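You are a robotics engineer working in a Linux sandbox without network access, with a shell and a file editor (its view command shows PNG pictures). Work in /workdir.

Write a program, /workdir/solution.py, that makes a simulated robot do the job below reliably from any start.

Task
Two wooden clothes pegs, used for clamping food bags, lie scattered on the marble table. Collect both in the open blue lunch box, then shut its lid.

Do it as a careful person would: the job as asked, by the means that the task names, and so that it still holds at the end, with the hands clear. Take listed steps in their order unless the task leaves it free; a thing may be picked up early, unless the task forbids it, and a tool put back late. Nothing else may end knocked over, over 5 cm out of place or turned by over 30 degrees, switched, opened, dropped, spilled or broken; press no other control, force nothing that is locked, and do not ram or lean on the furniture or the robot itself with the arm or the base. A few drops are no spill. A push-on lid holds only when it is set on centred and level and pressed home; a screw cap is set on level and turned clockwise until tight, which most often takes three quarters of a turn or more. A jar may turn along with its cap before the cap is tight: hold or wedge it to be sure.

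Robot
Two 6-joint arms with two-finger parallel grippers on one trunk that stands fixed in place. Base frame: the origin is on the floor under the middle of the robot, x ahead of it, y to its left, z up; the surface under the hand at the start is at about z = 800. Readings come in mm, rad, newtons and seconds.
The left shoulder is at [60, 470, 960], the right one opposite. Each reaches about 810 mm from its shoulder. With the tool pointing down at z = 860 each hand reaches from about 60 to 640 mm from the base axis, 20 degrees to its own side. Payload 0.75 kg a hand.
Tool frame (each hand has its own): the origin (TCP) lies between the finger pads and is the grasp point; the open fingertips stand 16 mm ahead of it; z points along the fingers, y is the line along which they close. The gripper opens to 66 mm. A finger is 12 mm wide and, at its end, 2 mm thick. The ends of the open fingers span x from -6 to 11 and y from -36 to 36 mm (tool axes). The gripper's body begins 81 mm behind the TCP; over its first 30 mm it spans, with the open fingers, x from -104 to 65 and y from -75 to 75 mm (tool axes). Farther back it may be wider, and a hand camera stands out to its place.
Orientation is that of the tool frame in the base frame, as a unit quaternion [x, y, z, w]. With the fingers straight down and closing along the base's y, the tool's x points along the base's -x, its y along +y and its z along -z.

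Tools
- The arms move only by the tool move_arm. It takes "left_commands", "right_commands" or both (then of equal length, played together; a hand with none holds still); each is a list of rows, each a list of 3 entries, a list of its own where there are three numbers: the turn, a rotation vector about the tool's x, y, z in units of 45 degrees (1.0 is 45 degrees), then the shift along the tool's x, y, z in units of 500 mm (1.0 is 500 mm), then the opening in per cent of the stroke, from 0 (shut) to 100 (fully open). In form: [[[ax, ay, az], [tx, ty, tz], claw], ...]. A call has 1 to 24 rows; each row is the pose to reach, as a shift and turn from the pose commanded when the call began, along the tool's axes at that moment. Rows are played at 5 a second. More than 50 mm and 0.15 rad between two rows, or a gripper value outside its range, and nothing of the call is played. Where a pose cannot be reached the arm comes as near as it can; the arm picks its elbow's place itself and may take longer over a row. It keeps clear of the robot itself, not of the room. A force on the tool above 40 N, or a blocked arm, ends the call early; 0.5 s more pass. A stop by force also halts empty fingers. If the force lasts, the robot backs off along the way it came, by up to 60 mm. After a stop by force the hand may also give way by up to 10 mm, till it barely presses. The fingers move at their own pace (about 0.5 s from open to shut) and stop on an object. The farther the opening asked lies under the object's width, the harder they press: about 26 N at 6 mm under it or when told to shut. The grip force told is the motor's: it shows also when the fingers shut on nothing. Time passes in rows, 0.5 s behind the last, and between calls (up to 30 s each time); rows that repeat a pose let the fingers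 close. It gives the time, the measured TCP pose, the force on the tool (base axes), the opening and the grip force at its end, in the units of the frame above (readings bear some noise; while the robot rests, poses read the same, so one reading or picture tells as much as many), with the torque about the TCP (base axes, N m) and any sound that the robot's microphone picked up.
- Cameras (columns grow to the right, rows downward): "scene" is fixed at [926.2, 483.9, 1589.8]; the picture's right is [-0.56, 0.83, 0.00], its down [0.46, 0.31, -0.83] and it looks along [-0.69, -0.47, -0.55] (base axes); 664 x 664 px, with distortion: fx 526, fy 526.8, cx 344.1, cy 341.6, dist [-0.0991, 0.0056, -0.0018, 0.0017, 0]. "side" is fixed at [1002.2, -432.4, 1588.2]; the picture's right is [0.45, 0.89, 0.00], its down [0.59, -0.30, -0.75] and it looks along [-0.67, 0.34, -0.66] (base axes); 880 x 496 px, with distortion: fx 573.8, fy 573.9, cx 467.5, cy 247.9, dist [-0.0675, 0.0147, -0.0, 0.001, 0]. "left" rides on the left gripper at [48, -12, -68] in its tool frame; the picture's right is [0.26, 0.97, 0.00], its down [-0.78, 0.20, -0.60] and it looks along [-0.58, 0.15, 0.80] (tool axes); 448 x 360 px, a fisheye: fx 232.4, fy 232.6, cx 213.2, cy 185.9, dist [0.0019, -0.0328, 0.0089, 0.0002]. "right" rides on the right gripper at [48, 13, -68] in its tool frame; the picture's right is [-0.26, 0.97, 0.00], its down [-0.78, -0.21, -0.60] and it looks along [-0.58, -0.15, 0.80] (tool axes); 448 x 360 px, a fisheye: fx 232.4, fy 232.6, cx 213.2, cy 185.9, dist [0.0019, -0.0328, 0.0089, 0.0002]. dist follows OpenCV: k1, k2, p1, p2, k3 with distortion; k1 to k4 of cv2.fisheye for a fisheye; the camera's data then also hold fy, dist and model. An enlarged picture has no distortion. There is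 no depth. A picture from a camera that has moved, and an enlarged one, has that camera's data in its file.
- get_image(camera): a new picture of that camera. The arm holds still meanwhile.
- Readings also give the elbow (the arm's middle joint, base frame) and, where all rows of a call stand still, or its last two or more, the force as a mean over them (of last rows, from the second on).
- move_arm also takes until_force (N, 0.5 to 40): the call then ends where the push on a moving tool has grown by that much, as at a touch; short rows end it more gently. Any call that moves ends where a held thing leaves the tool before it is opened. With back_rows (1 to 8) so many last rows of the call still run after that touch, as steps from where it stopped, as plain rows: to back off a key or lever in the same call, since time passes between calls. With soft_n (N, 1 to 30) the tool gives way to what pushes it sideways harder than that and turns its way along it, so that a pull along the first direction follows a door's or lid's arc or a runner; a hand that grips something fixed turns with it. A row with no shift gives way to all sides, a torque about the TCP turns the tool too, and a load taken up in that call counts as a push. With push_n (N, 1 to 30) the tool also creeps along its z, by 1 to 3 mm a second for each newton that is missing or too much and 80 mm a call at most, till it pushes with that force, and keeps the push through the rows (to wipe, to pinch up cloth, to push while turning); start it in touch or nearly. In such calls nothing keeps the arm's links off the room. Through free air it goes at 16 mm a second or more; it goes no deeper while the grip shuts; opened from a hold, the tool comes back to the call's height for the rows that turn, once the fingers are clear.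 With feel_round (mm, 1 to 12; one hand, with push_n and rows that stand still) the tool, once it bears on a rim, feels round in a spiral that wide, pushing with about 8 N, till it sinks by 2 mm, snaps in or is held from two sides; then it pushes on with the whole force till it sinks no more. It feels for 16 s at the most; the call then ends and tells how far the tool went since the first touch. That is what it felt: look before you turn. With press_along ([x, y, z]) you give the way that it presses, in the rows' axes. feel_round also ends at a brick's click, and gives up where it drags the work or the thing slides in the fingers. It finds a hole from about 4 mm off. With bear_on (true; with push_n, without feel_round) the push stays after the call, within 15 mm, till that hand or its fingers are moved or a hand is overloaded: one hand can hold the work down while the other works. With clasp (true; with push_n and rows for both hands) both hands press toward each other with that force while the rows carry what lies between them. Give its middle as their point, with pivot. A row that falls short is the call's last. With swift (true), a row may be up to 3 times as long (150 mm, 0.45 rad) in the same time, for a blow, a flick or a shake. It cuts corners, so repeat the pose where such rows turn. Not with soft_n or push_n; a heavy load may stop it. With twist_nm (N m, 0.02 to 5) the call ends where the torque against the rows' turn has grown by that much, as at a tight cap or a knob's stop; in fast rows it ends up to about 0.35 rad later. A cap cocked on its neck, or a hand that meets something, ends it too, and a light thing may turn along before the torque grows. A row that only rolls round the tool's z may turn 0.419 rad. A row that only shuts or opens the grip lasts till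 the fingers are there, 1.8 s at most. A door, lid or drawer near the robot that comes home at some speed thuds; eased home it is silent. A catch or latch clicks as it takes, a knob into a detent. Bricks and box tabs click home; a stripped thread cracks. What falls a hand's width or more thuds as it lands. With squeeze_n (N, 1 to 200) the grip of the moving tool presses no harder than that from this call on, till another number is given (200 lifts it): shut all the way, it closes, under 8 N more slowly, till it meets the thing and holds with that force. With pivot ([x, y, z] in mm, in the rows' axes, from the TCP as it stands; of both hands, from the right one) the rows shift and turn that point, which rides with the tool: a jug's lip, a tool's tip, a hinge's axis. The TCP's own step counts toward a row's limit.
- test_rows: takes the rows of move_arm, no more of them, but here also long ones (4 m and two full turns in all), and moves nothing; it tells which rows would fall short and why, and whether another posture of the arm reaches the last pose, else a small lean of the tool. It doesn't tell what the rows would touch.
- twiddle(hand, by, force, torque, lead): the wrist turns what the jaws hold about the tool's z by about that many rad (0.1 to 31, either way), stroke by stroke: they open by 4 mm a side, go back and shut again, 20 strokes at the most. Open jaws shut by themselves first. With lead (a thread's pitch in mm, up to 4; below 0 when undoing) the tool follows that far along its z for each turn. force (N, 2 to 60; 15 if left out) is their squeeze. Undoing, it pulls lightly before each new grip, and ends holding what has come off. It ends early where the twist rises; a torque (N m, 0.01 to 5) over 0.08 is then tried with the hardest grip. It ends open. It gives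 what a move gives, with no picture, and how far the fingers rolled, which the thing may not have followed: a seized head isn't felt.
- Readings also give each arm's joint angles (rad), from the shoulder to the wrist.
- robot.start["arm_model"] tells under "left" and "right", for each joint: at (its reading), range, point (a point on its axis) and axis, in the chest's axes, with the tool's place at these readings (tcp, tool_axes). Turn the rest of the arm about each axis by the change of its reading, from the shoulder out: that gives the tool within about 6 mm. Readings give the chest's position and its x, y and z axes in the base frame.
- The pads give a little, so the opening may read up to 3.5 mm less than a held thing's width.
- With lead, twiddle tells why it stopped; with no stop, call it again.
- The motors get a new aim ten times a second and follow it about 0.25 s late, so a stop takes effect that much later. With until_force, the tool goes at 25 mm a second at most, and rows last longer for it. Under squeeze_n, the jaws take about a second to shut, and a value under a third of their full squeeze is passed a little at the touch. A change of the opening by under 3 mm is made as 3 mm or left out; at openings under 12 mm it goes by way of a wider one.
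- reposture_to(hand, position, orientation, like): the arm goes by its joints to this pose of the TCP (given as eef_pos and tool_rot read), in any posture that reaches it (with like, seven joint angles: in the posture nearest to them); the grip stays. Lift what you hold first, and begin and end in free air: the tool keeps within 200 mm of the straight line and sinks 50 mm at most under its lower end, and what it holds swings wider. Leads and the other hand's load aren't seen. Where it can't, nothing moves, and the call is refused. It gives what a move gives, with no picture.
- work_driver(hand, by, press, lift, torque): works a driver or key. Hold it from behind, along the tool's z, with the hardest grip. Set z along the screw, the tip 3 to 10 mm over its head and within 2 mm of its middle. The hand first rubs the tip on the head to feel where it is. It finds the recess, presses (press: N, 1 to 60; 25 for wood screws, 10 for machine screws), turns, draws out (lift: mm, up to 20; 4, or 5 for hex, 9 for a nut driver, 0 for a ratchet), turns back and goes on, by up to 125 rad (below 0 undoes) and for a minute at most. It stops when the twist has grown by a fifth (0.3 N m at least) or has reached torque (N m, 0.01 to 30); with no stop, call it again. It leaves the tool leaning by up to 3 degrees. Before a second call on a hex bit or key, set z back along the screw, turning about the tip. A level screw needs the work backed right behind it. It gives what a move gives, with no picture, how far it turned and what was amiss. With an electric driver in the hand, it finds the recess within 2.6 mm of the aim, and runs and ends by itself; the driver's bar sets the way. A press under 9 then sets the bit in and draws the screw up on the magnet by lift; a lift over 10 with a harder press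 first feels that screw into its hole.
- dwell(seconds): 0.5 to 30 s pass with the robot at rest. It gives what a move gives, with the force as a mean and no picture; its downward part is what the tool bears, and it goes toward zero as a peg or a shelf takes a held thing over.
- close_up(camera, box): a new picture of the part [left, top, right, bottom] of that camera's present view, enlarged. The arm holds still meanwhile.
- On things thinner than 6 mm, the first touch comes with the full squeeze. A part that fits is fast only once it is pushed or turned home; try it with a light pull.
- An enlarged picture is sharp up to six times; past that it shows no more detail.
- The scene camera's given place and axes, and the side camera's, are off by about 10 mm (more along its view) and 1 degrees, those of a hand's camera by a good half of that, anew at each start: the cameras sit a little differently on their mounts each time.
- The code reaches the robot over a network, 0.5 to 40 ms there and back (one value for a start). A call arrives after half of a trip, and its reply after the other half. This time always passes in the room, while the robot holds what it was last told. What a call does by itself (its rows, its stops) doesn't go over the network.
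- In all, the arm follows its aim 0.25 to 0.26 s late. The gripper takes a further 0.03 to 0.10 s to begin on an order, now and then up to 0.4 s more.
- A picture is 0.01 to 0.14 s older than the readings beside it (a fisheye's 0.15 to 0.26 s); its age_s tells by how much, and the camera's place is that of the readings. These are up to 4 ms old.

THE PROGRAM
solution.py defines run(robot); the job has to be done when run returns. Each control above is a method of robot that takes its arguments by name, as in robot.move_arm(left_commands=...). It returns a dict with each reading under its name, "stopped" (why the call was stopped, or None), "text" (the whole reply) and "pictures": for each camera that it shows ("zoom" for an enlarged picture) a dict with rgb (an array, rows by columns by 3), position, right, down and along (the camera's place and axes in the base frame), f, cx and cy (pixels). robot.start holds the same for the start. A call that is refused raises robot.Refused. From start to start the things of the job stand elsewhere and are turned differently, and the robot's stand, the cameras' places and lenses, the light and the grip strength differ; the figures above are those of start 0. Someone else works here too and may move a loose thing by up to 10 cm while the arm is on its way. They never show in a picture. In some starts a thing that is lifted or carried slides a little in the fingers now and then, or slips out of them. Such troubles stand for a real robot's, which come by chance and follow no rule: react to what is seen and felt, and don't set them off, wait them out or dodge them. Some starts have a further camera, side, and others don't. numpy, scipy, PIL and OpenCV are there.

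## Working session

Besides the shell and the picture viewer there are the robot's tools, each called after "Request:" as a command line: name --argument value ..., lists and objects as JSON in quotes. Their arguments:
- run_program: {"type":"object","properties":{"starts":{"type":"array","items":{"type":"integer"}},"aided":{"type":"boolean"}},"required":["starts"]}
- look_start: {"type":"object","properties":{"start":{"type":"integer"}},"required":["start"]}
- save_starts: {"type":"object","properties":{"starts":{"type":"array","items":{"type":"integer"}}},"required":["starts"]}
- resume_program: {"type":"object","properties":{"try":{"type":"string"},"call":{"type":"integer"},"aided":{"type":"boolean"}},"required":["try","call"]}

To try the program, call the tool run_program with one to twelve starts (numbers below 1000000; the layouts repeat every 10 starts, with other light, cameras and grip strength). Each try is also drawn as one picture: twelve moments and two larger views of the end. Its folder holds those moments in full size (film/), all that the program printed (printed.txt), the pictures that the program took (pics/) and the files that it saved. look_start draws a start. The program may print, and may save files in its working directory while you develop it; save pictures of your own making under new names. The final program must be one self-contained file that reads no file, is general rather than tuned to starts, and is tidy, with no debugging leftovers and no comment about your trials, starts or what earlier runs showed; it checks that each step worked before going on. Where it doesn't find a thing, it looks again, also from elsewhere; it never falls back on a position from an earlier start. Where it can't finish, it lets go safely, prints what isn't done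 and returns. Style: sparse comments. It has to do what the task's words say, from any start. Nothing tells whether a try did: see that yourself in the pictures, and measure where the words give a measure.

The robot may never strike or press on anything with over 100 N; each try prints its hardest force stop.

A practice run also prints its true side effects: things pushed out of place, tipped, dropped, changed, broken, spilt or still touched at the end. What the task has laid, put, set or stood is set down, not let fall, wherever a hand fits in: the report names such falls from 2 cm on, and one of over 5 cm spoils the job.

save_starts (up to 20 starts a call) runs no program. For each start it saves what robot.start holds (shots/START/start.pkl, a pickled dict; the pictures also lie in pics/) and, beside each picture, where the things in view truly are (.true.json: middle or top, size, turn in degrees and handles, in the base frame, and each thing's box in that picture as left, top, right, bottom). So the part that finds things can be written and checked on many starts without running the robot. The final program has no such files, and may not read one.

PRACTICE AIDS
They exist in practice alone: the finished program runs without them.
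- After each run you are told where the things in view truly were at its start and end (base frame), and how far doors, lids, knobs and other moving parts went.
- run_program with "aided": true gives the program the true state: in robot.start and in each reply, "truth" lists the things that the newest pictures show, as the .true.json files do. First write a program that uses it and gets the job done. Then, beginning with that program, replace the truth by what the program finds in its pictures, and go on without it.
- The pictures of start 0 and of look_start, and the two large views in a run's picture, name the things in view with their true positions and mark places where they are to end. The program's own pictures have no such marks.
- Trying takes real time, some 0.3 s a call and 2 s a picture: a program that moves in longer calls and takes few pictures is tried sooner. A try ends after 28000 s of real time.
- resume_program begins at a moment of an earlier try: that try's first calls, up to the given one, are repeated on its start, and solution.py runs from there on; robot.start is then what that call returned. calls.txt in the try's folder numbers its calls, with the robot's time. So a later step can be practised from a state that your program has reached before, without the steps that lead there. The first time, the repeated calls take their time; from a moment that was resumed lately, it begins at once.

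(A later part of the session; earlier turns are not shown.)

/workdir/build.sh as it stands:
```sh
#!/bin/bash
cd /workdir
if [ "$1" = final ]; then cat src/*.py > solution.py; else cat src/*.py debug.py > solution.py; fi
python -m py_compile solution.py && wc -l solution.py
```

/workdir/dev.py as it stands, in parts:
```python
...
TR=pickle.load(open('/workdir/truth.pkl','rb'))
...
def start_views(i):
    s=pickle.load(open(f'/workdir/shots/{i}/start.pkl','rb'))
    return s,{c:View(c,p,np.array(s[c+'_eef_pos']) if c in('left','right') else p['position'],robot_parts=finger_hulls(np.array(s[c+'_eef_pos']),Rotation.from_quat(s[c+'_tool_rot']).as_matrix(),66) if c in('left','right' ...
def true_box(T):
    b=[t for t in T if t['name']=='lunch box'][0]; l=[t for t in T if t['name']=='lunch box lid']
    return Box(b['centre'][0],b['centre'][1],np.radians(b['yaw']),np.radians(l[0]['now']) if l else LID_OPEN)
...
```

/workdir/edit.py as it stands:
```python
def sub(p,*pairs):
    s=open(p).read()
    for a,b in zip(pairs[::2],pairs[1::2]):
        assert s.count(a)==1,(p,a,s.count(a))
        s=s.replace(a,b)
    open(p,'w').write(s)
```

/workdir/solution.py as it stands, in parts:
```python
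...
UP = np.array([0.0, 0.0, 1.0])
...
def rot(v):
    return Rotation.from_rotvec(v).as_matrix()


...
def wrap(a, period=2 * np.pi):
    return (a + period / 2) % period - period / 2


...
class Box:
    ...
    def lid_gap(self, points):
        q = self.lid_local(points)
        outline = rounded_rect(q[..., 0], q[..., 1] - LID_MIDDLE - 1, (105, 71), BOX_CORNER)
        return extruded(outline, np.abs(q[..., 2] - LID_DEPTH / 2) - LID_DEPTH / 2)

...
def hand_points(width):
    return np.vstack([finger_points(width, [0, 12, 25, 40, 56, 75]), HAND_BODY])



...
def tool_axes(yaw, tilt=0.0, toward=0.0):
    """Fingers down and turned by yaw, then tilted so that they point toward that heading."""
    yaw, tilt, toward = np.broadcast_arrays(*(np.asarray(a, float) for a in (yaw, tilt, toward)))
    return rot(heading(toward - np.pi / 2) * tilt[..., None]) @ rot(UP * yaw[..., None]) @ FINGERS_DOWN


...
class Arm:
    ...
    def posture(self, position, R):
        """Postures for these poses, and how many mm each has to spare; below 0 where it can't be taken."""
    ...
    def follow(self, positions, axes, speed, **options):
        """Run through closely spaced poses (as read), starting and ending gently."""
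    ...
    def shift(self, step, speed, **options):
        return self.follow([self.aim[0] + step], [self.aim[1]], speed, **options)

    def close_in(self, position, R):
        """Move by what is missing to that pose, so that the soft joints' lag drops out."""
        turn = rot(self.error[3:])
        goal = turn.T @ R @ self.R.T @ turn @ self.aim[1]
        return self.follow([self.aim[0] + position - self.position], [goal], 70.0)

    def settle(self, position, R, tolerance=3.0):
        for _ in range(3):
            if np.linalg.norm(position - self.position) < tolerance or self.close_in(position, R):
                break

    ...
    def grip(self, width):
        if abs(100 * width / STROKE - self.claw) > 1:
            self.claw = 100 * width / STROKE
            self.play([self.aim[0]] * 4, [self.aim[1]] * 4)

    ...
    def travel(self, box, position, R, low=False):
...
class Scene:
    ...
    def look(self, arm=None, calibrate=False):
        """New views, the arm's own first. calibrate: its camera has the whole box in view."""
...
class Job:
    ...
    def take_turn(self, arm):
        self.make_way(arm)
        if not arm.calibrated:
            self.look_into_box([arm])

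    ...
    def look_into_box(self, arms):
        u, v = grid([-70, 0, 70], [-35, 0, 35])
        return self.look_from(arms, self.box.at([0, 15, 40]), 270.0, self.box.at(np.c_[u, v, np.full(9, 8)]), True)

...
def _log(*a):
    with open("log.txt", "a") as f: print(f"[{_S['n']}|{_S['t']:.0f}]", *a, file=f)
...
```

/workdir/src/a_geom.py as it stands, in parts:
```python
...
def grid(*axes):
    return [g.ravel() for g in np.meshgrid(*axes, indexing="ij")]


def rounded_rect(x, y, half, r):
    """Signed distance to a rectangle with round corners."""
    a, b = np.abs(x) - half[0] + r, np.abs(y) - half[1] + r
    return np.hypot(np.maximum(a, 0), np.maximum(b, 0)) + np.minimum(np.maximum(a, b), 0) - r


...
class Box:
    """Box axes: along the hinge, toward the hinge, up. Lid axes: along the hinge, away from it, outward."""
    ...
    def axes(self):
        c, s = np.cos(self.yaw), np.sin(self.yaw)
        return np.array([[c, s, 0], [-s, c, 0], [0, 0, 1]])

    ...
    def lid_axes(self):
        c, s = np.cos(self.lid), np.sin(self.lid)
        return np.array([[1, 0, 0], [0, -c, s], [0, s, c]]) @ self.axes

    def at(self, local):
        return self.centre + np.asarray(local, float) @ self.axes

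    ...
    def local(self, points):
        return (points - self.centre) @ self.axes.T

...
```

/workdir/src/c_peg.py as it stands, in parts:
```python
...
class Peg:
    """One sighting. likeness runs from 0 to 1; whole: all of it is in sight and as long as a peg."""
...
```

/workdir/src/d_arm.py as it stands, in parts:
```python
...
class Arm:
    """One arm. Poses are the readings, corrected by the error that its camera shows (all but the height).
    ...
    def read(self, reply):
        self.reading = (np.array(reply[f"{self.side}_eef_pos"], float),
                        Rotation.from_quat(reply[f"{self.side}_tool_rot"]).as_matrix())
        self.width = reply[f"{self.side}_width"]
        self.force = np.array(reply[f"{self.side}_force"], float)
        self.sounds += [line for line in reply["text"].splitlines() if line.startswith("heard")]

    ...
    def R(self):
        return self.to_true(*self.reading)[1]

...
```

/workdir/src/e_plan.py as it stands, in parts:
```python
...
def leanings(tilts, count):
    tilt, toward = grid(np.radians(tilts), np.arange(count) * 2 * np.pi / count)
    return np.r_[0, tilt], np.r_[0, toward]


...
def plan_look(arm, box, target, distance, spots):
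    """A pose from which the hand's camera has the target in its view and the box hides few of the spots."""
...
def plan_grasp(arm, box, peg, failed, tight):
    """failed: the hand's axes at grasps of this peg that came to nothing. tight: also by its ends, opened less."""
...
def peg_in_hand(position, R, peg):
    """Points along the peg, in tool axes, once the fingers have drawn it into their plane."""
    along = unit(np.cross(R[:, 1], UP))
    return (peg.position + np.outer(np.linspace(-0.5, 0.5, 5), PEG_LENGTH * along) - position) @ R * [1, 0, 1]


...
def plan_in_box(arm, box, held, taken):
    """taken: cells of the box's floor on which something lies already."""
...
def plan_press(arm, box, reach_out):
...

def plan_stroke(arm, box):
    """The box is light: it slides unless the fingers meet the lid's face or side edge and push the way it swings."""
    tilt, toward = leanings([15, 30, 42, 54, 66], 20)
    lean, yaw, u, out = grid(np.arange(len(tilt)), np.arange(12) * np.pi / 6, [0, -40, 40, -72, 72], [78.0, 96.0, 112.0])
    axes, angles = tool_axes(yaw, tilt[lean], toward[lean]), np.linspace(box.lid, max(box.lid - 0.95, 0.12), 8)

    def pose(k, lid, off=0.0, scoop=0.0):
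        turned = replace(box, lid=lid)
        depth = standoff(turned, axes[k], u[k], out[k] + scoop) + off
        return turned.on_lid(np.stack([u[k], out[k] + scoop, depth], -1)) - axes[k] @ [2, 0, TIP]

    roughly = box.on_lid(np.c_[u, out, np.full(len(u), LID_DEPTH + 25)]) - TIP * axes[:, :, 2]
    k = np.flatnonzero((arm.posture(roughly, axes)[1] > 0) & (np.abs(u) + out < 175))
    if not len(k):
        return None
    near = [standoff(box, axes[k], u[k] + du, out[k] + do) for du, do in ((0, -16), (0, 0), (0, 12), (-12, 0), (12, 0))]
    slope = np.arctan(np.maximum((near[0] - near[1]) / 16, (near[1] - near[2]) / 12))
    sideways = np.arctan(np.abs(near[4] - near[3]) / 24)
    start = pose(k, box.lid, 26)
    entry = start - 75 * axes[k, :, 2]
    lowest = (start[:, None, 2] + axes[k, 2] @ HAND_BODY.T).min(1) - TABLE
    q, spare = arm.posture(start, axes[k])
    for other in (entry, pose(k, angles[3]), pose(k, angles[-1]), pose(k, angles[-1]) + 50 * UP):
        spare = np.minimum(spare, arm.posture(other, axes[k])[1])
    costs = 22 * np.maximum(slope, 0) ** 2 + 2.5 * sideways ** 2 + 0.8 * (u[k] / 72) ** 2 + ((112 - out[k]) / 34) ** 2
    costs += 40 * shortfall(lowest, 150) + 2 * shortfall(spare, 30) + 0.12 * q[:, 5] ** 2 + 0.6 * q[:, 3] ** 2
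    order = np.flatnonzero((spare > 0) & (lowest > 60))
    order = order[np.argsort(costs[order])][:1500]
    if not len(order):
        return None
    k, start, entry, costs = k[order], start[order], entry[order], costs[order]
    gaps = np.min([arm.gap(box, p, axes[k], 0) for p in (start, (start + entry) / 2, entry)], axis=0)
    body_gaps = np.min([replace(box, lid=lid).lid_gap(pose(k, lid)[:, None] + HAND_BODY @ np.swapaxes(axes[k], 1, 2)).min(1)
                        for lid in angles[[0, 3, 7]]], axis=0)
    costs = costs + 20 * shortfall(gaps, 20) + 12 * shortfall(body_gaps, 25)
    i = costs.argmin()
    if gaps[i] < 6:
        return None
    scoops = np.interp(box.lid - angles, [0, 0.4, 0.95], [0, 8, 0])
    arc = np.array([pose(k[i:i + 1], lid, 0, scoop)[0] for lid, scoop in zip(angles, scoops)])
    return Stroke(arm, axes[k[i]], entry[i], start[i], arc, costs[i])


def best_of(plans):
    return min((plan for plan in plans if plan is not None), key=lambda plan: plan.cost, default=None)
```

Request:
run_program --starts '[75,79,74,76,77,85]' --aided true

```text
start 75: the program ran to its end; ended at 125 s after 105 calls; force stops 0; side effects: none; picture: runs/014_start75/film.png
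truly, at the start (base frame, mm): clothes peg middle [561.0, 273.0, 805.0], turned -91.0 degrees; lunch box middle [432.0, 150.0, 821.0], turned 93.0 degrees; clothes peg middle [460.0, -39.0, 805.0], turned -7.0 degrees; lunch box lid middle [320.0, 144.0, 910.0], turned to 105.0 degrees (shut 0.0, open 105.0); dial middle [620.0, 470.0, 848.0], turned to 0.0 degrees (shut 0.0, open 355.0); kitchen timer middle [620.0, 470.0, 817.0], turned -102.0 degrees; banana middle [600.0, 630.0, 819.0], turned -78.0 degrees
truly, at the end (base frame, mm): lunch box middle [437.0, 145.0, 821.0], turned 93.0 degrees; lunch box lid middle [440.0, 145.0, 867.0], turned to -0.0 degrees (shut 0.0, open 105.0); dial middle [620.0, 470.0, 848.0], turned to 0.0 degrees (shut 0.0, open 355.0); banana middle [600.0, 630.0, 819.0], turned -78.0 degrees; kitchen timer middle [620.0, 470.0, 817.0], turned -102.0 degrees
truly, parts that move: lunch box lid turns from 0 (shut) to 105 (open) degrees: 105 at the start, -0 to 105 on the way, -0 at the end; dial turns from 0 (shut) to 355 (open) degrees: 0 at the start, 0 to 0 on the way, 0 at the end; cutlery drawer slides from 0 (shut) to 340 (open) mm: 0 at the start, 0 to 0 on the way, 0 at the end
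Both pegs are in the lunch box and its lid is shut.

start 79: the program ran to its end; ended at 144 s after 114 calls; force stops 0; side effects: none; picture: runs/014_start79/film.png
truly, at the start (base frame, mm): clothes peg middle [380.0, 153.0, 805.0], turned -83.0 degrees; lunch box middle [465.0, -11.0, 821.0], turned -88.0 degrees; clothes peg middle [419.0, -174.0, 805.0], turned -11.0 degrees; lunch box lid middle [577.0, -8.0, 910.0], turned to 105.0 degrees (shut 0.0, open 105.0)
truly, at the end (base frame, mm): lunch box middle [463.0, -11.0, 821.0], turned -88.0 degrees; clothes peg middle [479.0, -32.0, 809.0], turned 90.0 degrees; lunch box lid middle [461.0, -11.0, 867.0], turned to -0.0 degrees (shut 0.0, open 105.0); dial middle [620.0, 570.0, 848.0], turned to 0.0 degrees (shut 0.0, open 355.0); kitchen timer middle [620.0, 570.0, 817.0], turned -102.0 degrees
truly, parts that move: lunch box lid turns from 0 (shut) to 105 (open) degrees: 105 at the start, -0 to 105 on the way, -0 at the end; dial turns from 0 (shut) to 355 (open) degrees: 0 at the start, 0 to 0 on the way, 0 at the end; linen drawer slides from 0 (shut) to 340 (open) mm: 0 at the start, 0 to 0 on the way, 0 at the end; cutlery drawer slides from 0 (shut) to 340 (open) mm: 0 at the start, 0 to 0 on the way, 0 at the end
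Both pegs are in the lunch box and its lid is shut.

start 74: the program ran to its end; ended at 164 s after 122 calls; force stops 0; side effects: none; picture: runs/014_start74/film.png
truly, at the start (base frame, mm): clothes peg middle [279.0, 256.0, 805.0], turned 171.0 degrees; lunch box middle [367.0, 106.0, 821.0], turned -146.0 degrees; clothes peg middle [456.0, -158.0, 805.0], turned 114.0 degrees; lunch box lid middle [430.0, 14.0, 910.0], turned to 105.0 degrees (shut 0.0, open 105.0); cutlery drawer middle [457.0, 345.0, 698.0], slid to 0.0 (shut 0.0, open 340.0); spoon middle [669.0, 246.0, 857.0], turned -50.0 degrees
truly, at the end (base frame, mm): lunch box middle [364.0, 106.0, 821.0], turned -145.0 degrees; lunch box lid middle [363.0, 108.0, 867.0], turned to -0.0 degrees (shut 0.0, open 105.0); kitchen timer middle [570.0, 520.0, 817.0], turned -102.0 degrees; teaspoon middle [580.0, -470.0, 807.0], turned 5.0 degrees
truly, parts that move: lunch box lid turns from 0 (shut) to 105 (open) degrees: 105 at the start, -0 to 105 on the way, -0 at the end; cutlery drawer slides from 0 (shut) to 340 (open) mm: 0 at the start, 0 to 0 on the way, 0 at the end; dial turns from 0 (shut) to 355 (open) degrees: 0 at the start, 0 to 0 on the way, 0 at the end; linen drawer slides from 0 (shut) to 340 (open) mm: 0 at the start, 0 to 0 on the way, 0 at the end
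Both pegs are in the lunch box and its lid is shut.

start 76: the program ran to its end; ended at 167 s after 136 calls; force stops 0; side effects: none; picture: runs/014_start76/film.png
truly, at the start (base frame, mm): clothes peg middle [468.0, 72.0, 805.0], turned -23.0 degrees; lunch box middle [367.0, -124.0, 821.0], turned -50.0 degrees; clothes peg middle [289.0, -427.0, 805.0], turned 162.0 degrees; lunch box lid middle [452.0, -51.0, 910.0], turned to 105.0 degrees (shut 0.0, open 105.0); lolly stick middle [564.0, -335.0, 821.0], turned -87.0 degrees; lolly stick middle [584.0, -335.0, 821.0], turned -92.0 degrees; lolly stick middle [605.0, -335.0, 821.0], turned -88.0 degrees; saucer middle [595.0, -335.0, 810.0], turned -90.0 degrees; lolly stick middle [626.0, -335.0, 821.0], turned -94.0 degrees; teaspoon middle [580.0, -470.0, 807.0], turned 5.0 degrees
truly, at the end (base frame, mm): clothes peg middle [318.0, -133.0, 809.0], turned -56.0 degrees; lunch box middle [365.0, -126.0, 821.0], turned -49.0 degrees; clothes peg middle [337.0, -102.0, 809.0], turned -49.0 degrees; lunch box lid middle [363.0, -127.0, 867.0], turned to -0.0 degrees (shut 0.0, open 105.0); dial middle [570.0, 520.0, 848.0], turned to 0.0 degrees (shut 0.0, open 355.0); kitchen timer middle [570.0, 520.0, 817.0], turned -102.0 degrees; teaspoon middle [580.0, -470.0, 807.0], turned 5.0 degrees; lolly stick middle [564.0, -335.0, 821.0], turned -87.0 degrees; lolly stick middle [584.0, -335.0, 821.0], turned -92.0 degrees
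truly, parts that move: lunch box lid turns from 0 (shut) to 105 (open) degrees: 105 at the start, -0 to 105 on the way, -0 at the end; dial turns from 0 (shut) to 355 (open) degrees: 0 at the start, 0 to 0 on the way, 0 at the end
Both pegs are in the lunch box and its lid is shut.

start 77: the program ran to its end; ended at 138 s after 115 calls; force stops 0; side effects: none; picture: runs/014_start77/film.png
truly, at the start (base frame, mm): clothes peg middle [537.0, 56.0, 805.0], turned 132.0 degrees; lunch box middle [439.0, -128.0, 821.0], turned 109.0 degrees; clothes peg middle [358.0, -337.0, 805.0], turned -176.0 degrees; lunch box lid middle [334.0, -165.0, 910.0], turned to 105.0 degrees (shut 0.0, open 105.0); dial middle [620.0, 420.0, 848.0], turned to 0.0 degrees (shut 0.0, open 355.0); banana middle [600.0, 580.0, 819.0], turned -78.0 degrees; kitchen timer middle [620.0, 420.0, 817.0], turned -102.0 degrees; lolly stick middle [614.0, -435.0, 821.0], turned -87.0 degrees; lolly stick middle [634.0, -435.0, 821.0], turned -92.0 degrees; milk jug middle [750.0, 610.0, 850.0], turned 110.0 degrees
truly, at the end (base frame, mm): clothes peg middle [438.0, -101.0, 809.0], turned -168.0 degrees; lunch box middle [438.0, -127.0, 821.0], turned 110.0 degrees; lunch box lid middle [441.0, -126.0, 867.0], turned to -0.0 degrees (shut 0.0, open 105.0); banana middle [600.0, 580.0, 819.0], turned -78.0 degrees; lolly stick middle [614.0, -435.0, 821.0], turned -87.0 degrees; dial middle [620.0, 420.0, 848.0], turned to 0.0 degrees (shut 0.0, open 355.0); lolly stick middle [634.0, -435.0, 821.0], turned -92.0 degrees
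truly, parts that move: lunch box lid turns from 0 (shut) to 105 (open) degrees: 105 at the start, -0 to 105 on the way, -0 at the end; dial turns from 0 (shut) to 355 (open) degrees: 0 at the start, 0 to 0 on the way, 0 at the end; linen drawer slides from 0 (shut) to 340 (open) mm: 0 at the start, 0 to 0 on the way, 0 at the end; cutlery drawer slides from 0 (shut) to 340 (open) mm: 0 at the start, 0 to 0 on the way, 0 at the end
Both pegs are in the lunch box and its lid is shut.

start 85: the program ran to its end; ended at 127 s after 106 calls; force stops 0; side effects: none; picture: runs/014_start85/film.png
truly, at the start (base frame, mm): clothes peg middle [561.0, 273.0, 805.0], turned -91.0 degrees; lunch box middle [432.0, 150.0, 821.0], turned 93.0 degrees; clothes peg middle [460.0, -39.0, 805.0], turned -7.0 degrees; lunch box lid middle [320.0, 144.0, 910.0], turned to 105.0 degrees (shut 0.0, open 105.0)
truly, at the end (base frame, mm): lunch box middle [437.0, 149.0, 821.0], turned 93.0 degrees; lunch box lid middle [439.0, 149.0, 867.0], turned to -0.0 degrees (shut 0.0, open 105.0); banana middle [600.0, 630.0, 819.0], turned -78.0 degrees; dial middle [620.0, 470.0, 848.0], turned to 0.0 degrees (shut 0.0, open 355.0); kitchen timer middle [620.0, 470.0, 817.0], turned -102.0 degrees
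truly, parts that move: lunch box lid turns from 0 (shut) to 105 (open) degrees: 105 at the start, -0 to 105 on the way, -0 at the end; cutlery drawer slides from 0 (shut) to 340 (open) mm: 0 at the start, 0 to 0 on the way, 0 at the end; dial turns from 0 (shut) to 355 (open) degrees: 0 at the start, 0 to 0 on the way, 0 at the end; linen drawer slides from 0 (shut) to 340 (open) mm: 0 at the start, 0 to 0 on the way, 0 at the end
Both pegs are in the lunch box and its lid is shut.
```

```bash
cd /workdir && export OMP_NUM_THREADS=1 OPENBLAS_NUM_THREADS=1 && cat t_plan.py | head -8 && cat > t_mc2.py <<'E'
from dev import *
class Fake:
    def __init__(s,st): s.start=st
rng=np.random.default_rng(int(sys.argv[1])); s,V=start_views(0); arms=[Arm(Fake(s),n,[]) for n in('left','right')]; R=[]
for i in range(int(sys.argv[2])):
    box=Box(rng.uniform(320,500),rng.uniform(-330,330),rng.uniform(0,6.28))
    for a in arms: a.error=np.r_[rng.normal(size=3)*6,rng.normal(size=3)*0.04]
    st=best_of(plan_stroke(a,box) for a in arms); pr=best_of(plan_press(a,replace(box,lid=0.03),114.) for a in arms)
    u, v = grid([-70, 0, 70], [-35, 0, 35]); lk=[plan_look(a,box,box.at([0,15,40]),270.,box.at(np.c_[u,v,np.full(9,8)])) for a in arms]
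    cs=[]
    for k in range(2):
        while True:
            p=np.array([rng.uniform(280,560),box.y+(-1)**k*rng.uniform(100,400),805]); q=box.local(p)
            if abs(p[1])<520 and rounded_rect(q[0],q[1]-35,(105,105),23)>50: break
        peg=Peg(p,rng.uniform(0,6.28),72,1,True); best=(999,)
        for a in arms:
            g=plan_grasp(a,box,peg,[],False) or plan_grasp(a,box,peg,[],True)
            if g is None: continue
            held=peg_in_hand(g.position,g.R,peg); put=plan_in_box(a,box,held,[])
            best=min(best,(g.cost+min(put.cost if put else 99,14),g.cost,put.cost if put else 99))
        cs.append(best)
    R.append([st.cost if st else 99,pr.cost if pr else 99,min(l.cost if l else 99 for l in lk),max(c[0] for c in cs),max(c[-1] for c in cs)])
    if R[-1][0]>9 or R[-1][1]>5 or R[-1][2]>8 or R[-1][3]>30: print(np.round([box.x,box.y,np.degrees(box.yaw)]),np.round(R[-1],1),flush=True)
print(np.percentile(R,[50,75,90,100],axis=0).round(1), 'hand-over share',np.mean(np.array(R)[:,4]>17))
E
(python t_mc2.py 1 70 > /tmp/o0 2>&1 &); time python t_mc2.py 2 70; sleep 15; cat /tmp/o0; python - <<'E'
from dev import *
for i in range(10): b=true_box(TR[i]); print(i,np.round([b.x,b.y,np.degrees(b.yaw)%360]),end='; ')
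E
```

```text
from dev import *
class Fake:
    def __init__(s,st): s.start=st
def desc(p,box=None):
    if p is None: return 'None'
    z=p.R[:,2]; q,sp=p.arm.posture(p.position if hasattr(p,'position') else p.start,p.R)
    return f"{p.arm.side[0]} c{p.cost:.1f} tilt{np.degrees(np.arccos(-z[2])):.0f} rl{np.degrees(np.arcsin(abs(p.R[2,1]))):.0f} sp{sp:.0f} q{q[3:].round(1).tolist()}"
if __name__=='__main__':
[ 489. -215.  300.] [99.   0.   0.1  3.6  2.1]
[487. 107. 273.] [ 9.2  0.1  0.1 10.9 10.8]
[ 476. -203.  298.] [9.2 0.  0.1 3.1 2.5]
[456. 289. 257.] [99.   0.   0.   2.2  2.2]
[[ 0.5  0.   0.   5.4  2.7]
 [ 3.7  0.   0.1  9.1  3.9]
 [ 5.7  0.3  0.1 14.1 16.4]
 [99.   2.5  0.4 15.5 99. ]] hand-over share 0.1
[392. 295. 233.] [ 9.6  0.   0.  14.4  2. ]
[ 470. -296.  298.] [99.   0.   0.  14.3  2.5]
[494. 173. 255.] [99.   0.   0.1 12.3  3.2]
0 [ 334. -299.  158.]; 1 [437. -56. 353.]; 2 [411. -50. 249.]; 3 [346.   3. 158.]; 4 [367. 106. 214.]; 5 [432. 150.  93.]; 6 [ 367. -124.  310.]; 7 [ 439. -128.  109.]; 8 [421.  19.  39.]; 9 [465. -11. 272.]; 
real	1m44.851s
user	1m33.352s
sys	0m9.457s
```

```bash
cd /workdir && export OMP_NUM_THREADS=1 OPENBLAS_NUM_THREADS=1 && cat > t_stroke.py <<'E'
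from dev import *
class Fake:
    def __init__(s,st): s.start=st
s,V=start_views(0); arms=[Arm(Fake(s),n,[]) for n in('left','right')]
x=float(sys.argv[1]); t0=time.time()
for y in (0,-80,-160,-240,-320):
    row=[]
    for yaw in (225,245,260,275,290,305,325):
        st=best_of(plan_stroke(a,Box(x,y,np.radians(yaw))) for a in arms); row.append(f'{st.arm.side[0]}{st.cost:4.1f}' if st else '  -  ')
    print(x,y,' '.join(row))
print(round((time.time()-t0)/35,2),'s each')
E
(python t_stroke.py 450 > /tmp/o0 &) ; python t_stroke.py 485; sleep 3; cat /tmp/o0
```

```text
485.0 0 r 1.3 r 3.9 r 8.9 l13.1 l 5.1 l 2.6 l 1.0
485.0 -80 r 1.3 r 3.9 r 7.6 r15.6 l 6.7 l 3.0 l 1.7
485.0 -160 r 1.3 r 3.7 r 7.4 r15.2   -   l 4.7 l 2.9
485.0 -240 r 1.2 r 4.1 r 7.3 r11.7   -   l11.2 l 9.0
485.0 -320 r 2.1 r 4.1 r 7.8 r16.0   -   r14.2 r 5.3
0.37 s each
450.0 0 r 1.1 r 3.1 r 7.3 l 7.8 l 3.9 l 1.7 l 0.6
450.0 -80 r 1.1 r 3.1 r 4.8 r10.7 l 5.2 l 2.4 l 1.0
450.0 -160 r 1.0 r 3.1 r 4.1 r 8.6 l 9.9 l 3.0 l 2.3
450.0 -240 r 1.0 r 3.1 r 4.4 r10.1   -   l 6.4 l 4.8
450.0 -320 r 1.1 r 3.4 r 7.0   -     -   r12.6 r 4.6
0.44 s each
```

```bash
cd /workdir && export OMP_NUM_THREADS=1 OPENBLAS_NUM_THREADS=1 && cat > /tmp/dbg.py <<'E'
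import sys; sys.path.insert(0,'/workdir')
import dev,re
from dev import *
s=open('/workdir/src/e_plan.py').read(); s=s[s.index('def plan_stroke'):s.index('def best_of')]
s=s.replace("    i = costs.argmin()\n","""    i = costs.argmin()
    print(arm.side,len(k),'gaps>6',(gaps>6).sum())
    for j in list(np.argsort(costs)[:3])+list(np.argsort(costs+1e3*(gaps<6))[:3]): o=order[j]; print('  c%.1f gap%.0f body%.0f slope%.2f side%.2f low%.0f spare%.0f'%(costs[j],gaps[j],body_gaps[j],slope[o],sideways[o],lowest[o],spare[o]),u[k[j]],out[k[j]],(box.lid_axes@axes[k[j]][:,2]).round(2),np.degrees(tilt[lean[k[j]]]))
""")
exec(s,dev.__dict__)
class Fake:
    def __init__(s,st): s.start=st
s,V=start_views(0); arms=[Arm(Fake(s),n,[]) for n in('left','right')]
for b in ((485,-240,290),(450,-320,275),(465,-11,272)):
    print(b); [dev.plan_stroke(a,Box(b[0],b[1],np.radians(b[2]))) for a in arms]
E
python /tmp/dbg.py
```

```text
(485, -240, 290)
right 820 gaps>6 0
  c42.4 gap-1 body8 slope0.00 side0.74 low78 spare4 72 96.0 [-0.72 -0.25  0.65] 66.0
  c58.7 gap-4 body3 slope0.01 side0.73 low60 spare9 72 78.0 [-0.72 -0.25  0.65] 66.0
  c86.3 gap-11 body-15 slope0.00 side0.00 low93 spare11 72 96.0 [-0.22 -0.37  0.9 ] 54.0
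  c42.4 gap-1 body8 slope0.00 side0.74 low78 spare4 72 96.0 [-0.72 -0.25  0.65] 66.0
  c58.7 gap-4 body3 slope0.01 side0.73 low60 spare9 72 78.0 [-0.72 -0.25  0.65] 66.0
  c86.3 gap-11 body-15 slope0.00 side0.00 low93 spare11 72 96.0 [-0.22 -0.37  0.9 ] 54.0
(450, -320, 275)
right 1500 gaps>6 1
  c18.2 gap4 body19 slope0.22 side0.58 low123 spare26 72 96.0 [-0.62 -0.65  0.44] 42.0
  c18.8 gap7 body11 slope0.06 side0.78 low102 spare32 72 96.0 [-0.74 -0.49  0.46] 54.0
  c18.8 gap5 body21 slope0.22 side0.58 low108 spare28 72 96.0 [-0.62 -0.65  0.44] 42.0
  c18.8 gap7 body11 slope0.06 side0.78 low102 spare32 72 96.0 [-0.74 -0.49  0.46] 54.0
  c18.2 gap4 body19 slope0.22 side0.58 low123 spare26 72 96.0 [-0.62 -0.65  0.44] 42.0
  c18.8 gap5 body21 slope0.22 side0.58 low108 spare28 72 96.0 [-0.62 -0.65  0.44] 42.0
(465, -11, 272)
left 69 gaps>6 14
  c13.0 gap15 body27 slope0.00 side0.81 low85 spare13 -72 96.0 [ 0.88 -0.33  0.35] 66.0
  c13.2 gap18 body32 slope0.28 side0.63 low84 spare20 -72 96.0 [ 0.88 -0.33  0.35] 66.0
  c14.8 gap14 body36 slope0.00 side0.81 low81 spare15 -72 96.0 [ 0.88 -0.33  0.35] 66.0
  c13.0 gap15 body27 slope0.00 side0.81 low85 spare13 -72 96.0 [ 0.88 -0.33  0.35] 66.0
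  c13.2 gap18 body32 slope0.28 side0.63 low84 spare20 -72 96.0 [ 0.88 -0.33  0.35] 66.0
  c14.8 gap14 body36 slope0.00 side0.81 low81 spare15 -72 96.0 [ 0.88 -0.33  0.35] 66.0
right 71 gaps>6 11
  c13.9 gap16 body28 slope0.25 side0.66 low83 spare16 72 96.0 [-0.86 -0.31  0.41] 66.0
  c14.9 gap16 body31 slope0.00 side0.85 low80 spare8 72 96.0 [-0.86 -0.31  0.41] 66.0
  c16.4 gap12 body23 slope0.00 side0.83 low83 spare6 72 96.0 [-0.86 -0.31  0.41] 66.0
  c13.9 gap16 body28 slope0.25 side0.66 low83 spare16 72 96.0 [-0.86 -0.31  0.41] 66.0
  c14.9 gap16 body31 slope0.00 side0.85 low80 spare8 72 96.0 [-0.86 -0.31  0.41] 66.0
  c16.4 gap12 body23 slope0.00 side0.83 low83 spare6 72 96.0 [-0.86 -0.31  0.41] 66.0
```

```bash
cd /workdir && export OMP_NUM_THREADS=1 OPENBLAS_NUM_THREADS=1 && python - <<'E'
from edit import sub
sub('src/e_plan.py',
'''def plan_stroke(arm, box):
    """The box is light: it slides unless the fingers meet the lid's face or side edge and push the way it swings."""
    tilt, toward = leanings([15, 30, 42, 54, 66], 20)
    lean, yaw, u, out = grid(np.arange(len(tilt)), np.arange(12) * np.pi / 6, [0, -40, 40, -72, 72], [78.0, 96.0, 112.0])
    axes, angles''','''def plan_stroke(arm, box):
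    plan = search_stroke(arm, box, leanings([15, 30, 42, 54, 66], 20), [0, -40, 40, -72, 72])
    if plan and plan.cost < 10:
        return plan
    return best_of([plan, search_stroke(arm, box, leanings([45, 55, 65, 75], 40), [-72, 72, -85, 85])])


def search_stroke(arm, box, leans, places):
    """The box is light: it slides unless the fingers meet the lid's face or side edge and push the way it swings."""
    tilt, toward = leans
    lean, yaw, u, out = grid(np.arange(len(tilt)), np.arange(12) * np.pi / 6, places, [78.0, 96.0, 112.0])
    axes, angles''',
'''(np.abs(u) + out < 175))''','''(np.abs(u) + out < 183))''',
'''0.8 * (u[k] / 72) ** 2 +''','''0.8 * (u[k] / 72) ** 2 + 3 * (np.abs(u[k]) > 80) +''',
'''    i = costs.argmin()
    if gaps[i] < 6:
''','''    i = np.where(gaps < 6, np.inf, costs).argmin()
    if gaps[i] < 6:
''')
E
(python t_stroke.py 450 > /tmp/o0 &) ; python t_stroke.py 485; sleep 3; cat /tmp/o0
```

```text
485.0 0 r 1.3 r 3.9 r 8.9 l11.5 l 5.1 l 2.6 l 1.0
485.0 -80 r 1.3 r 3.9 r 7.6 r15.6 l 6.7 l 3.0 l 1.7
485.0 -160 r 1.3 r 3.7 r 7.4 r13.1 l12.7 l 4.7 l 2.9
485.0 -240 r 1.2 r 4.1 r 7.3 r11.5 r21.8 l10.4 l 9.0
485.0 -320 r 2.1 r 4.1 r 7.8 r15.8 r21.9 r13.8 r 5.3
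0.48 s each
```

```bash
cd /workdir && export OMP_NUM_THREADS=1 OPENBLAS_NUM_THREADS=1 && cat > inj2.py <<'E'
TARGETS = {(367, -124): (462, -215, 290), (411, -50): (478, -70, 274), (334, -299): (420, -290, 262), (367, 106): (450, 190, 252),
           (421, 19): (350, 20, 88), (437, -56): (450, 60, 285)}
def _inject(robot):
    find = Job.find_box
    def f(self):
        find(self)
        for rep in range(2):
            b = self.box
            if rep == 0: key = min(TARGETS, key=lambda k: np.hypot(k[0] - b.x, k[1] - b.y))
            x, y, yaw = TARGETS[key]; dyaw = wrap(np.radians(yaw) - b.yaw)
            if np.hypot(x - b.x, y - b.y) < 15 and abs(dyaw) < 0.1: break
            path = [Box(b.x + s * (x - b.x), b.y + s * (y - b.y), b.yaw + s * dyaw) for s in np.linspace(0, 1, 12)]
            best = None
            for arm in self.arms.values():
                for spot, n in (([55, -66, 36], 0), ([-55, -66, 36], 0), ([102, -15, 36], np.pi / 2), ([-102, -15, 36], np.pi / 2)):
                    for flip in (0, np.pi):
                        for pitch in (0, .25, -.25, .5, -.5):
                            P = np.array([p.at(spot) for p in path]); A = np.array([tool_axes(p.yaw + n + flip) @ rot([0, pitch, 0]) for p in path])
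                            sp = min(arm.posture(P, A)[1].min(), arm.posture(P[0] + 70 * UP, A[0])[1], arm.posture(P[-1] + 70 * UP, A[-1])[1], 40)
                            g = min(b.lid_gap(P[0] + hand_points(30) @ A[0].T).min(), 40)
                            sc = min(sp, g) - 20 * abs(pitch)
                            if best is None or sc > best[0]: best = sc, arm, P, A
            sc, arm, P, A = best; _log("DRAG", arm.side, sc)
            self.take_turn(arm); arm.travel(self.box, P[0] + 70 * UP, A[0]); arm.grip(36)
            arm.settle(P[0] + 35 * UP, A[0]); arm.close_in(P[0], A[0]); arm.grip(0)
            p0, R0 = arm.aim
            arm.follow(p0 + P - P[0] + 3 * UP, [a @ A[0].T @ R0 for a in A], 40.); arm.grip(30); arm.shift(75 * UP, 60.)
            self.scene.box = path[-1]; self.scene.look(); self.look_into_box([arm])
        _log("DRAGGED")
    Job.find_box = f
E
./build.sh && cat inj2.py >> solution.py
```

```text
1461 solution.py
```

Request:
run_program --starts '[86,82,80,84,88,81]' --aided true

```text
start 86: the program ran to its end; ended at 162 s after 129 calls; force stops 0; side effects: freezer box was pushed out of place; picture: runs/015_start86/film.png
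truly, at the start (base frame, mm): clothes peg middle [468.0, 72.0, 805.0], turned -23.0 degrees; lunch box middle [367.0, -124.0, 821.0], turned -50.0 degrees; clothes peg middle [289.0, -427.0, 805.0], turned 162.0 degrees; lunch box lid middle [452.0, -51.0, 910.0], turned to 105.0 degrees (shut 0.0, open 105.0); dial middle [570.0, 520.0, 848.0], turned to 0.0 degrees (shut 0.0, open 355.0); kitchen timer middle [570.0, 520.0, 817.0], turned -102.0 degrees; lolly stick middle [564.0, -335.0, 821.0], turned -87.0 degrees; lolly stick middle [584.0, -335.0, 821.0], turned -92.0 degrees; banana middle [550.0, 680.0, 819.0], turned -78.0 degrees; lolly stick middle [605.0, -335.0, 821.0], turned -88.0 degrees; saucer middle [595.0, -335.0, 810.0], turned -90.0 degrees; lolly stick middle [626.0, -335.0, 821.0], turned -94.0 degrees; teaspoon middle [580.0, -470.0, 807.0], turned 5.0 degrees; ramekin middle [730.0, 550.0, 823.0], turned -90.0 degrees
truly, at the end (base frame, mm): clothes peg middle [474.0, -245.0, 809.0], turned -7.0 degrees; lunch box middle [452.0, -201.0, 821.0], turned -66.0 degrees; clothes peg middle [452.0, -180.0, 809.0], turned -67.0 degrees; lunch box lid middle [449.0, -202.0, 867.0], turned to -0.0 degrees (shut 0.0, open 105.0); dial middle [570.0, 520.0, 848.0], turned to 0.0 degrees (shut 0.0, open 355.0); kitchen timer middle [570.0, 520.0, 817.0], turned -102.0 degrees; banana middle [550.0, 680.0, 819.0], turned -78.0 degrees; teaspoon middle [580.0, -470.0, 807.0], turned 5.0 degrees; lolly stick middle [564.0, -335.0, 821.0], turned -87.0 degrees; lolly stick middle [584.0, -335.0, 821.0], turned -92.0 degrees
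truly, parts that move: lunch box lid turns from 0 (shut) to 105 (open) degrees: 105 at the start, -0 to 105 on the way, -0 at the end; dial turns from 0 (shut) to 355 (open) degrees: 0 at the start, 0 to 0 on the way, 0 at the end
Both pegs are in the lunch box and its lid is shut.

start 82: the program ran to its end; ended at 174 s after 144 calls; force stops 0; side effects: freezer box was pushed out of place; picture: runs/015_start82/film.png
truly, at the start (base frame, mm): clothes peg middle [445.0, 291.0, 805.0], turned -137.0 degrees; lunch box middle [411.0, -50.0, 821.0], turned -111.0 degrees; clothes peg middle [484.0, -251.0, 805.0], turned -37.0 degrees; lunch box lid middle [516.0, -90.0, 910.0], turned to 105.0 degrees (shut 0.0, open 105.0)
truly, at the end (base frame, mm): clothes peg middle [485.0, -24.0, 809.0], turned 122.0 degrees; lunch box middle [472.0, -67.0, 821.0], turned -87.0 degrees; clothes peg middle [474.0, -86.0, 809.0], turned 91.0 degrees; lunch box lid middle [469.0, -67.0, 867.0], turned to -0.0 degrees (shut 0.0, open 105.0); dial middle [620.0, 520.0, 848.0], turned to 0.0 degrees (shut 0.0, open 355.0); kitchen timer middle [620.0, 520.0, 817.0], turned -102.0 degrees
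truly, parts that move: lunch box lid turns from 0 (shut) to 105 (open) degrees: 105 at the start, -0 to 105 on the way, -0 at the end; dial turns from 0 (shut) to 355 (open) degrees: 0 at the start, 0 to 0 on the way, 0 at the end; linen drawer slides from 0 (shut) to 340 (open) mm: 0 at the start, 0 to 0 on the way, 0 at the end; cutlery drawer slides from 0 (shut) to 340 (open) mm: 0 at the start, 0 to 0 on the way, 0 at the end
Both pegs are in the lunch box and its lid is shut.

start 80: the program ran to its end; ended at 160 s after 121 calls; force stops 0; side effects: freezer box was pushed out of place; picture: runs/015_start80/film.png
truly, at the start (base frame, mm): clothes peg middle [404.0, -16.0, 805.0], turned 146.0 degrees; lunch box middle [334.0, -299.0, 821.0], turned 158.0 degrees; clothes peg middle [435.0, -495.0, 805.0], turned 129.0 degrees; lunch box lid middle [291.0, -403.0, 910.0], turned to 105.0 degrees (shut 0.0, open 105.0); dial middle [570.0, 420.0, 848.0], turned to 0.0 degrees (shut 0.0, open 355.0); lolly stick middle [564.0, -435.0, 821.0], turned -87.0 degrees; banana middle [550.0, 580.0, 819.0], turned -78.0 degrees; kitchen timer middle [570.0, 420.0, 817.0], turned -102.0 degrees; lolly stick middle [584.0, -435.0, 821.0], turned -92.0 degrees
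truly, at the end (base frame, mm): clothes peg middle [419.0, -290.0, 809.0], turned 77.0 degrees; lunch box middle [410.0, -306.0, 821.0], turned -101.0 degrees; lunch box lid middle [407.0, -305.0, 867.0], turned to -0.0 degrees (shut 0.0, open 105.0); banana middle [550.0, 580.0, 819.0], turned -78.0 degrees; dial middle [570.0, 420.0, 848.0], turned to 0.0 degrees (shut 0.0, open 355.0); lolly stick middle [564.0, -435.0, 821.0], turned -87.0 degrees; kitchen timer middle [570.0, 420.0, 817.0], turned -102.0 degrees; lolly stick middle [584.0, -435.0, 821.0], turned -92.0 degrees; teaspoon middle [580.0, -570.0, 807.0], turned 5.0 degrees; lolly stick middle [605.0, -435.0, 821.0], turned -88.0 degrees; saucer middle [595.0, -435.0, 810.0], turned -90.0 degrees; lolly stick middle [626.0, -435.0, 821.0], turned -94.0 degrees
truly, parts that move: lunch box lid turns from 0 (shut) to 105 (open) degrees: 105 at the start, -0 to 105 on the way, -0 at the end; dial turns from 0 (shut) to 355 (open) degrees: 0 at the start, 0 to 0 on the way, 0 at the end
Both pegs are in the lunch box and its lid is shut.

start 84: the program ran to its end; ended at 216 s after 170 calls; force stops 0; side effects: freezer box was pushed out of place; picture: runs/015_start84/film.png
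truly, at the start (base frame, mm): clothes peg middle [279.0, 256.0, 805.0], turned 171.0 degrees; lunch box middle [367.0, 106.0, 821.0], turned -146.0 degrees; clothes peg middle [456.0, -158.0, 805.0], turned 114.0 degrees; lunch box lid middle [430.0, 14.0, 910.0], turned to 105.0 degrees (shut 0.0, open 105.0); dial middle [570.0, 520.0, 848.0], turned to 0.0 degrees (shut 0.0, open 355.0); kitchen timer middle [570.0, 520.0, 817.0], turned -102.0 degrees; spoon middle [669.0, 246.0, 857.0], turned -50.0 degrees; cutlery drawer middle [457.0, 345.0, 698.0], slid to 0.0 (shut 0.0, open 340.0); bowl middle [702.0, 207.0, 837.0], turned -90.0 degrees; banana middle [550.0, 680.0, 819.0], turned -78.0 degrees; ramekin middle [730.0, 550.0, 823.0], turned -90.0 degrees
truly, at the end (base frame, mm): lunch box middle [447.0, 170.0, 821.0], turned -113.0 degrees; lunch box lid middle [444.0, 171.0, 867.0], turned to -0.0 degrees (shut 0.0, open 105.0); dial middle [570.0, 520.0, 848.0], turned to 0.0 degrees (shut 0.0, open 355.0); kitchen timer middle [570.0, 520.0, 817.0], turned -102.0 degrees; banana middle [550.0, 680.0, 819.0], turned -78.0 degrees; teaspoon middle [580.0, -470.0, 807.0], turned 5.0 degrees; lolly stick middle [564.0, -335.0, 821.0], turned -87.0 degrees; lolly stick middle [584.0, -335.0, 821.0], turned -92.0 degrees
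truly, parts that move: lunch box lid turns from 0 (shut) to 105 (open) degrees: 105 at the start, -0 to 105 on the way, -0 at the end; dial turns from 0 (shut) to 355 (open) degrees: 0 at the start, 0 to 0 on the way, 0 at the end; cutlery drawer slides from 0 (shut) to 340 (open) mm: 0 at the start, 0 to 0 on the way, 0 at the end; linen drawer slides from 0 (shut) to 340 (open) mm: 0 at the start, 0 to 0 on the way, 0 at the end
Both pegs are in the lunch box and its lid is shut.

start 88: the program ran to its end; ended at 166 s after 133 calls; force stops 0; side effects: freezer box was pushed out of place; picture: runs/015_start88/film.png
truly, at the start (base frame, mm): clothes peg middle [432.0, 292.0, 805.0], turned -101.0 degrees; lunch box middle [421.0, 19.0, 821.0], turned 39.0 degrees; clothes peg middle [468.0, -217.0, 805.0], turned -51.0 degrees; lunch box lid middle [351.0, 106.0, 910.0], turned to 105.0 degrees (shut 0.0, open 105.0)
truly, at the end (base frame, mm): lunch box middle [355.0, 31.0, 821.0], turned 82.0 degrees; lunch box lid middle [357.0, 31.0, 867.0], turned to -0.0 degrees (shut 0.0, open 105.0); dial middle [620.0, 520.0, 848.0], turned to 0.0 degrees (shut 0.0, open 355.0); kitchen timer middle [620.0, 520.0, 817.0], turned -102.0 degrees; banana middle [600.0, 680.0, 819.0], turned -78.0 degrees
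truly, parts that move: lunch box lid turns from 0 (shut) to 105 (open) degrees: 105 at the start, -0 to 105 on the way, -0 at the end; dial turns from 0 (shut) to 355 (open) degrees: 0 at the start, 0 to 0 on the way, 0 at the end; linen drawer slides from 0 (shut) to 340 (open) mm: 0 at the start, 0 to 0 on the way, 0 at the end; cutlery drawer slides from 0 (shut) to 340 (open) mm: 0 at the start, 0 to 0 on the way, 0 at the end
Both pegs are in the lunch box and its lid is shut.

start 81: the program ran to its end; ended at 162 s after 129 calls; force stops 0; side effects: freezer box was pushed out of place; picture: runs/015_start81/film.png
truly, at the start (base frame, mm): clothes peg middle [456.0, 343.0, 805.0], turned -41.0 degrees; lunch box middle [437.0, -56.0, 821.0], turned -7.0 degrees; clothes peg middle [465.0, -248.0, 805.0], turned 72.0 degrees; lunch box lid middle [451.0, 55.0, 910.0], turned to 105.0 degrees (shut 0.0, open 105.0)
truly, at the end (base frame, mm): lunch box middle [446.0, 45.0, 821.0], turned -70.0 degrees; lunch box lid middle [444.0, 44.0, 867.0], turned to -0.0 degrees (shut 0.0, open 105.0)
truly, parts that move: lunch box lid turns from 0 (shut) to 105 (open) degrees: 105 at the start, -0 to 105 on the way, -0 at the end; linen drawer slides from 0 (shut) to 340 (open) mm: 0 at the start, 0 to 0 on the way, 0 at the end; cutlery drawer slides from 0 (shut) to 340 (open) mm: 0 at the start, 0 to 0 on the way, 0 at the end; dial turns from 0 (shut) to 355 (open) degrees: 0 at the start, 0 to 0 on the way, 0 at the end
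Both pegs are in the lunch box and its lid is shut.
```

```bash
cd /workdir && python brief.py 015 | cut -c1-420; for r in runs/015*; do awk '/DRAGGED/{d=1} /locate_box/{match($0,/true\[[^]]*\] [-0-9.]*/); s=substr($0,RSTART+4,RLENGTH-4); if(d){ if(s!=p) printf "%s ",s}; p=s} END{print ""}' $r/log.txt; done
```

```text
80 | c2.1 t2 Gr11.0 P(c1.7,g24) t-6 N(1,1404) | c5.3 q0.75@68 t-1 Gr11.0 P(c3.0,g23) t1 N(2,2632) | Ar3.4 | Ar0.0 click t-6
81 | c4.7 t1 Gr11.2 P(c4.4,g23) t-3 N(1,1536) | c3.3 t-1 Gl11.1 P(c3.5,g24) t-11 N(2,2576) | Al3.6 | Al0.3 click t-2
82 | c2.2 | c2.3 t0 Gr11.0 P(c1.9,g23) t-2 N(1,1224) | c11.2 t-1 Gl11.0 P(c11.4,g15) t2 N(2,2432) | Ar10.9 | Ar0.3 click t-8
84 | c1.9 t0 Gl11.2 P(c1.9,g24) t-3 N(1,1452) | c14.1 t-1 Gr11.2 P(c6.0,g30) t-5 N(1,1308) | c10.4 t-1 Gl11.2 P(c5.7,g19) t-11 N(2,2724) | Ar8.2 | Al0.0 click t-7
86 | c2.2 t-2 Gr11.2 P(c2.4,g22) t-3 N(1,1252) | c12.6 t4 Gr11.0 P(c4.9,g20) t-10 N(2,2492) | Al10.3 | Ar0.0 click t-8
88 | c2.6 t0 Gr10.9 P(c2.7,g22) t-7 N(1,1108) | c2.7 t-1 Gl10.9 P(c2.8,g22) t-2 N(2,2492) | Al0.4 | Al0.4 click t-9
[406, -310, -101] 105.0 [408, -306, -101] 105.0 [408, -306, -101] 2.5 [410, -306, -101] -0.0 
[441, 49, -70] 105.0 [445, 45, -70] 105.0 [445, 45, -70] 2.5 [446, 45, -70] -0.0 
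[472, -67, -88] 105.0 [472, -67, -88] 2.5 [472, -67, -87] -0.0 
[442, 174, -112] 105.0 [444, 172, -113] 105.0 [445, 172, -113] 2.5 [447, 170, -113] -0.0 
[448, -204, -67] 105.0 [449, -203, -66] 105.0 [449, -203, -66] 2.5 [452, -201, -66] -0.0 
[354, 34, 83] 105.0 [355, 31, 82] 105.0 [355, 31, 82] 2.4 [355, 31, 82] -0.0 
```

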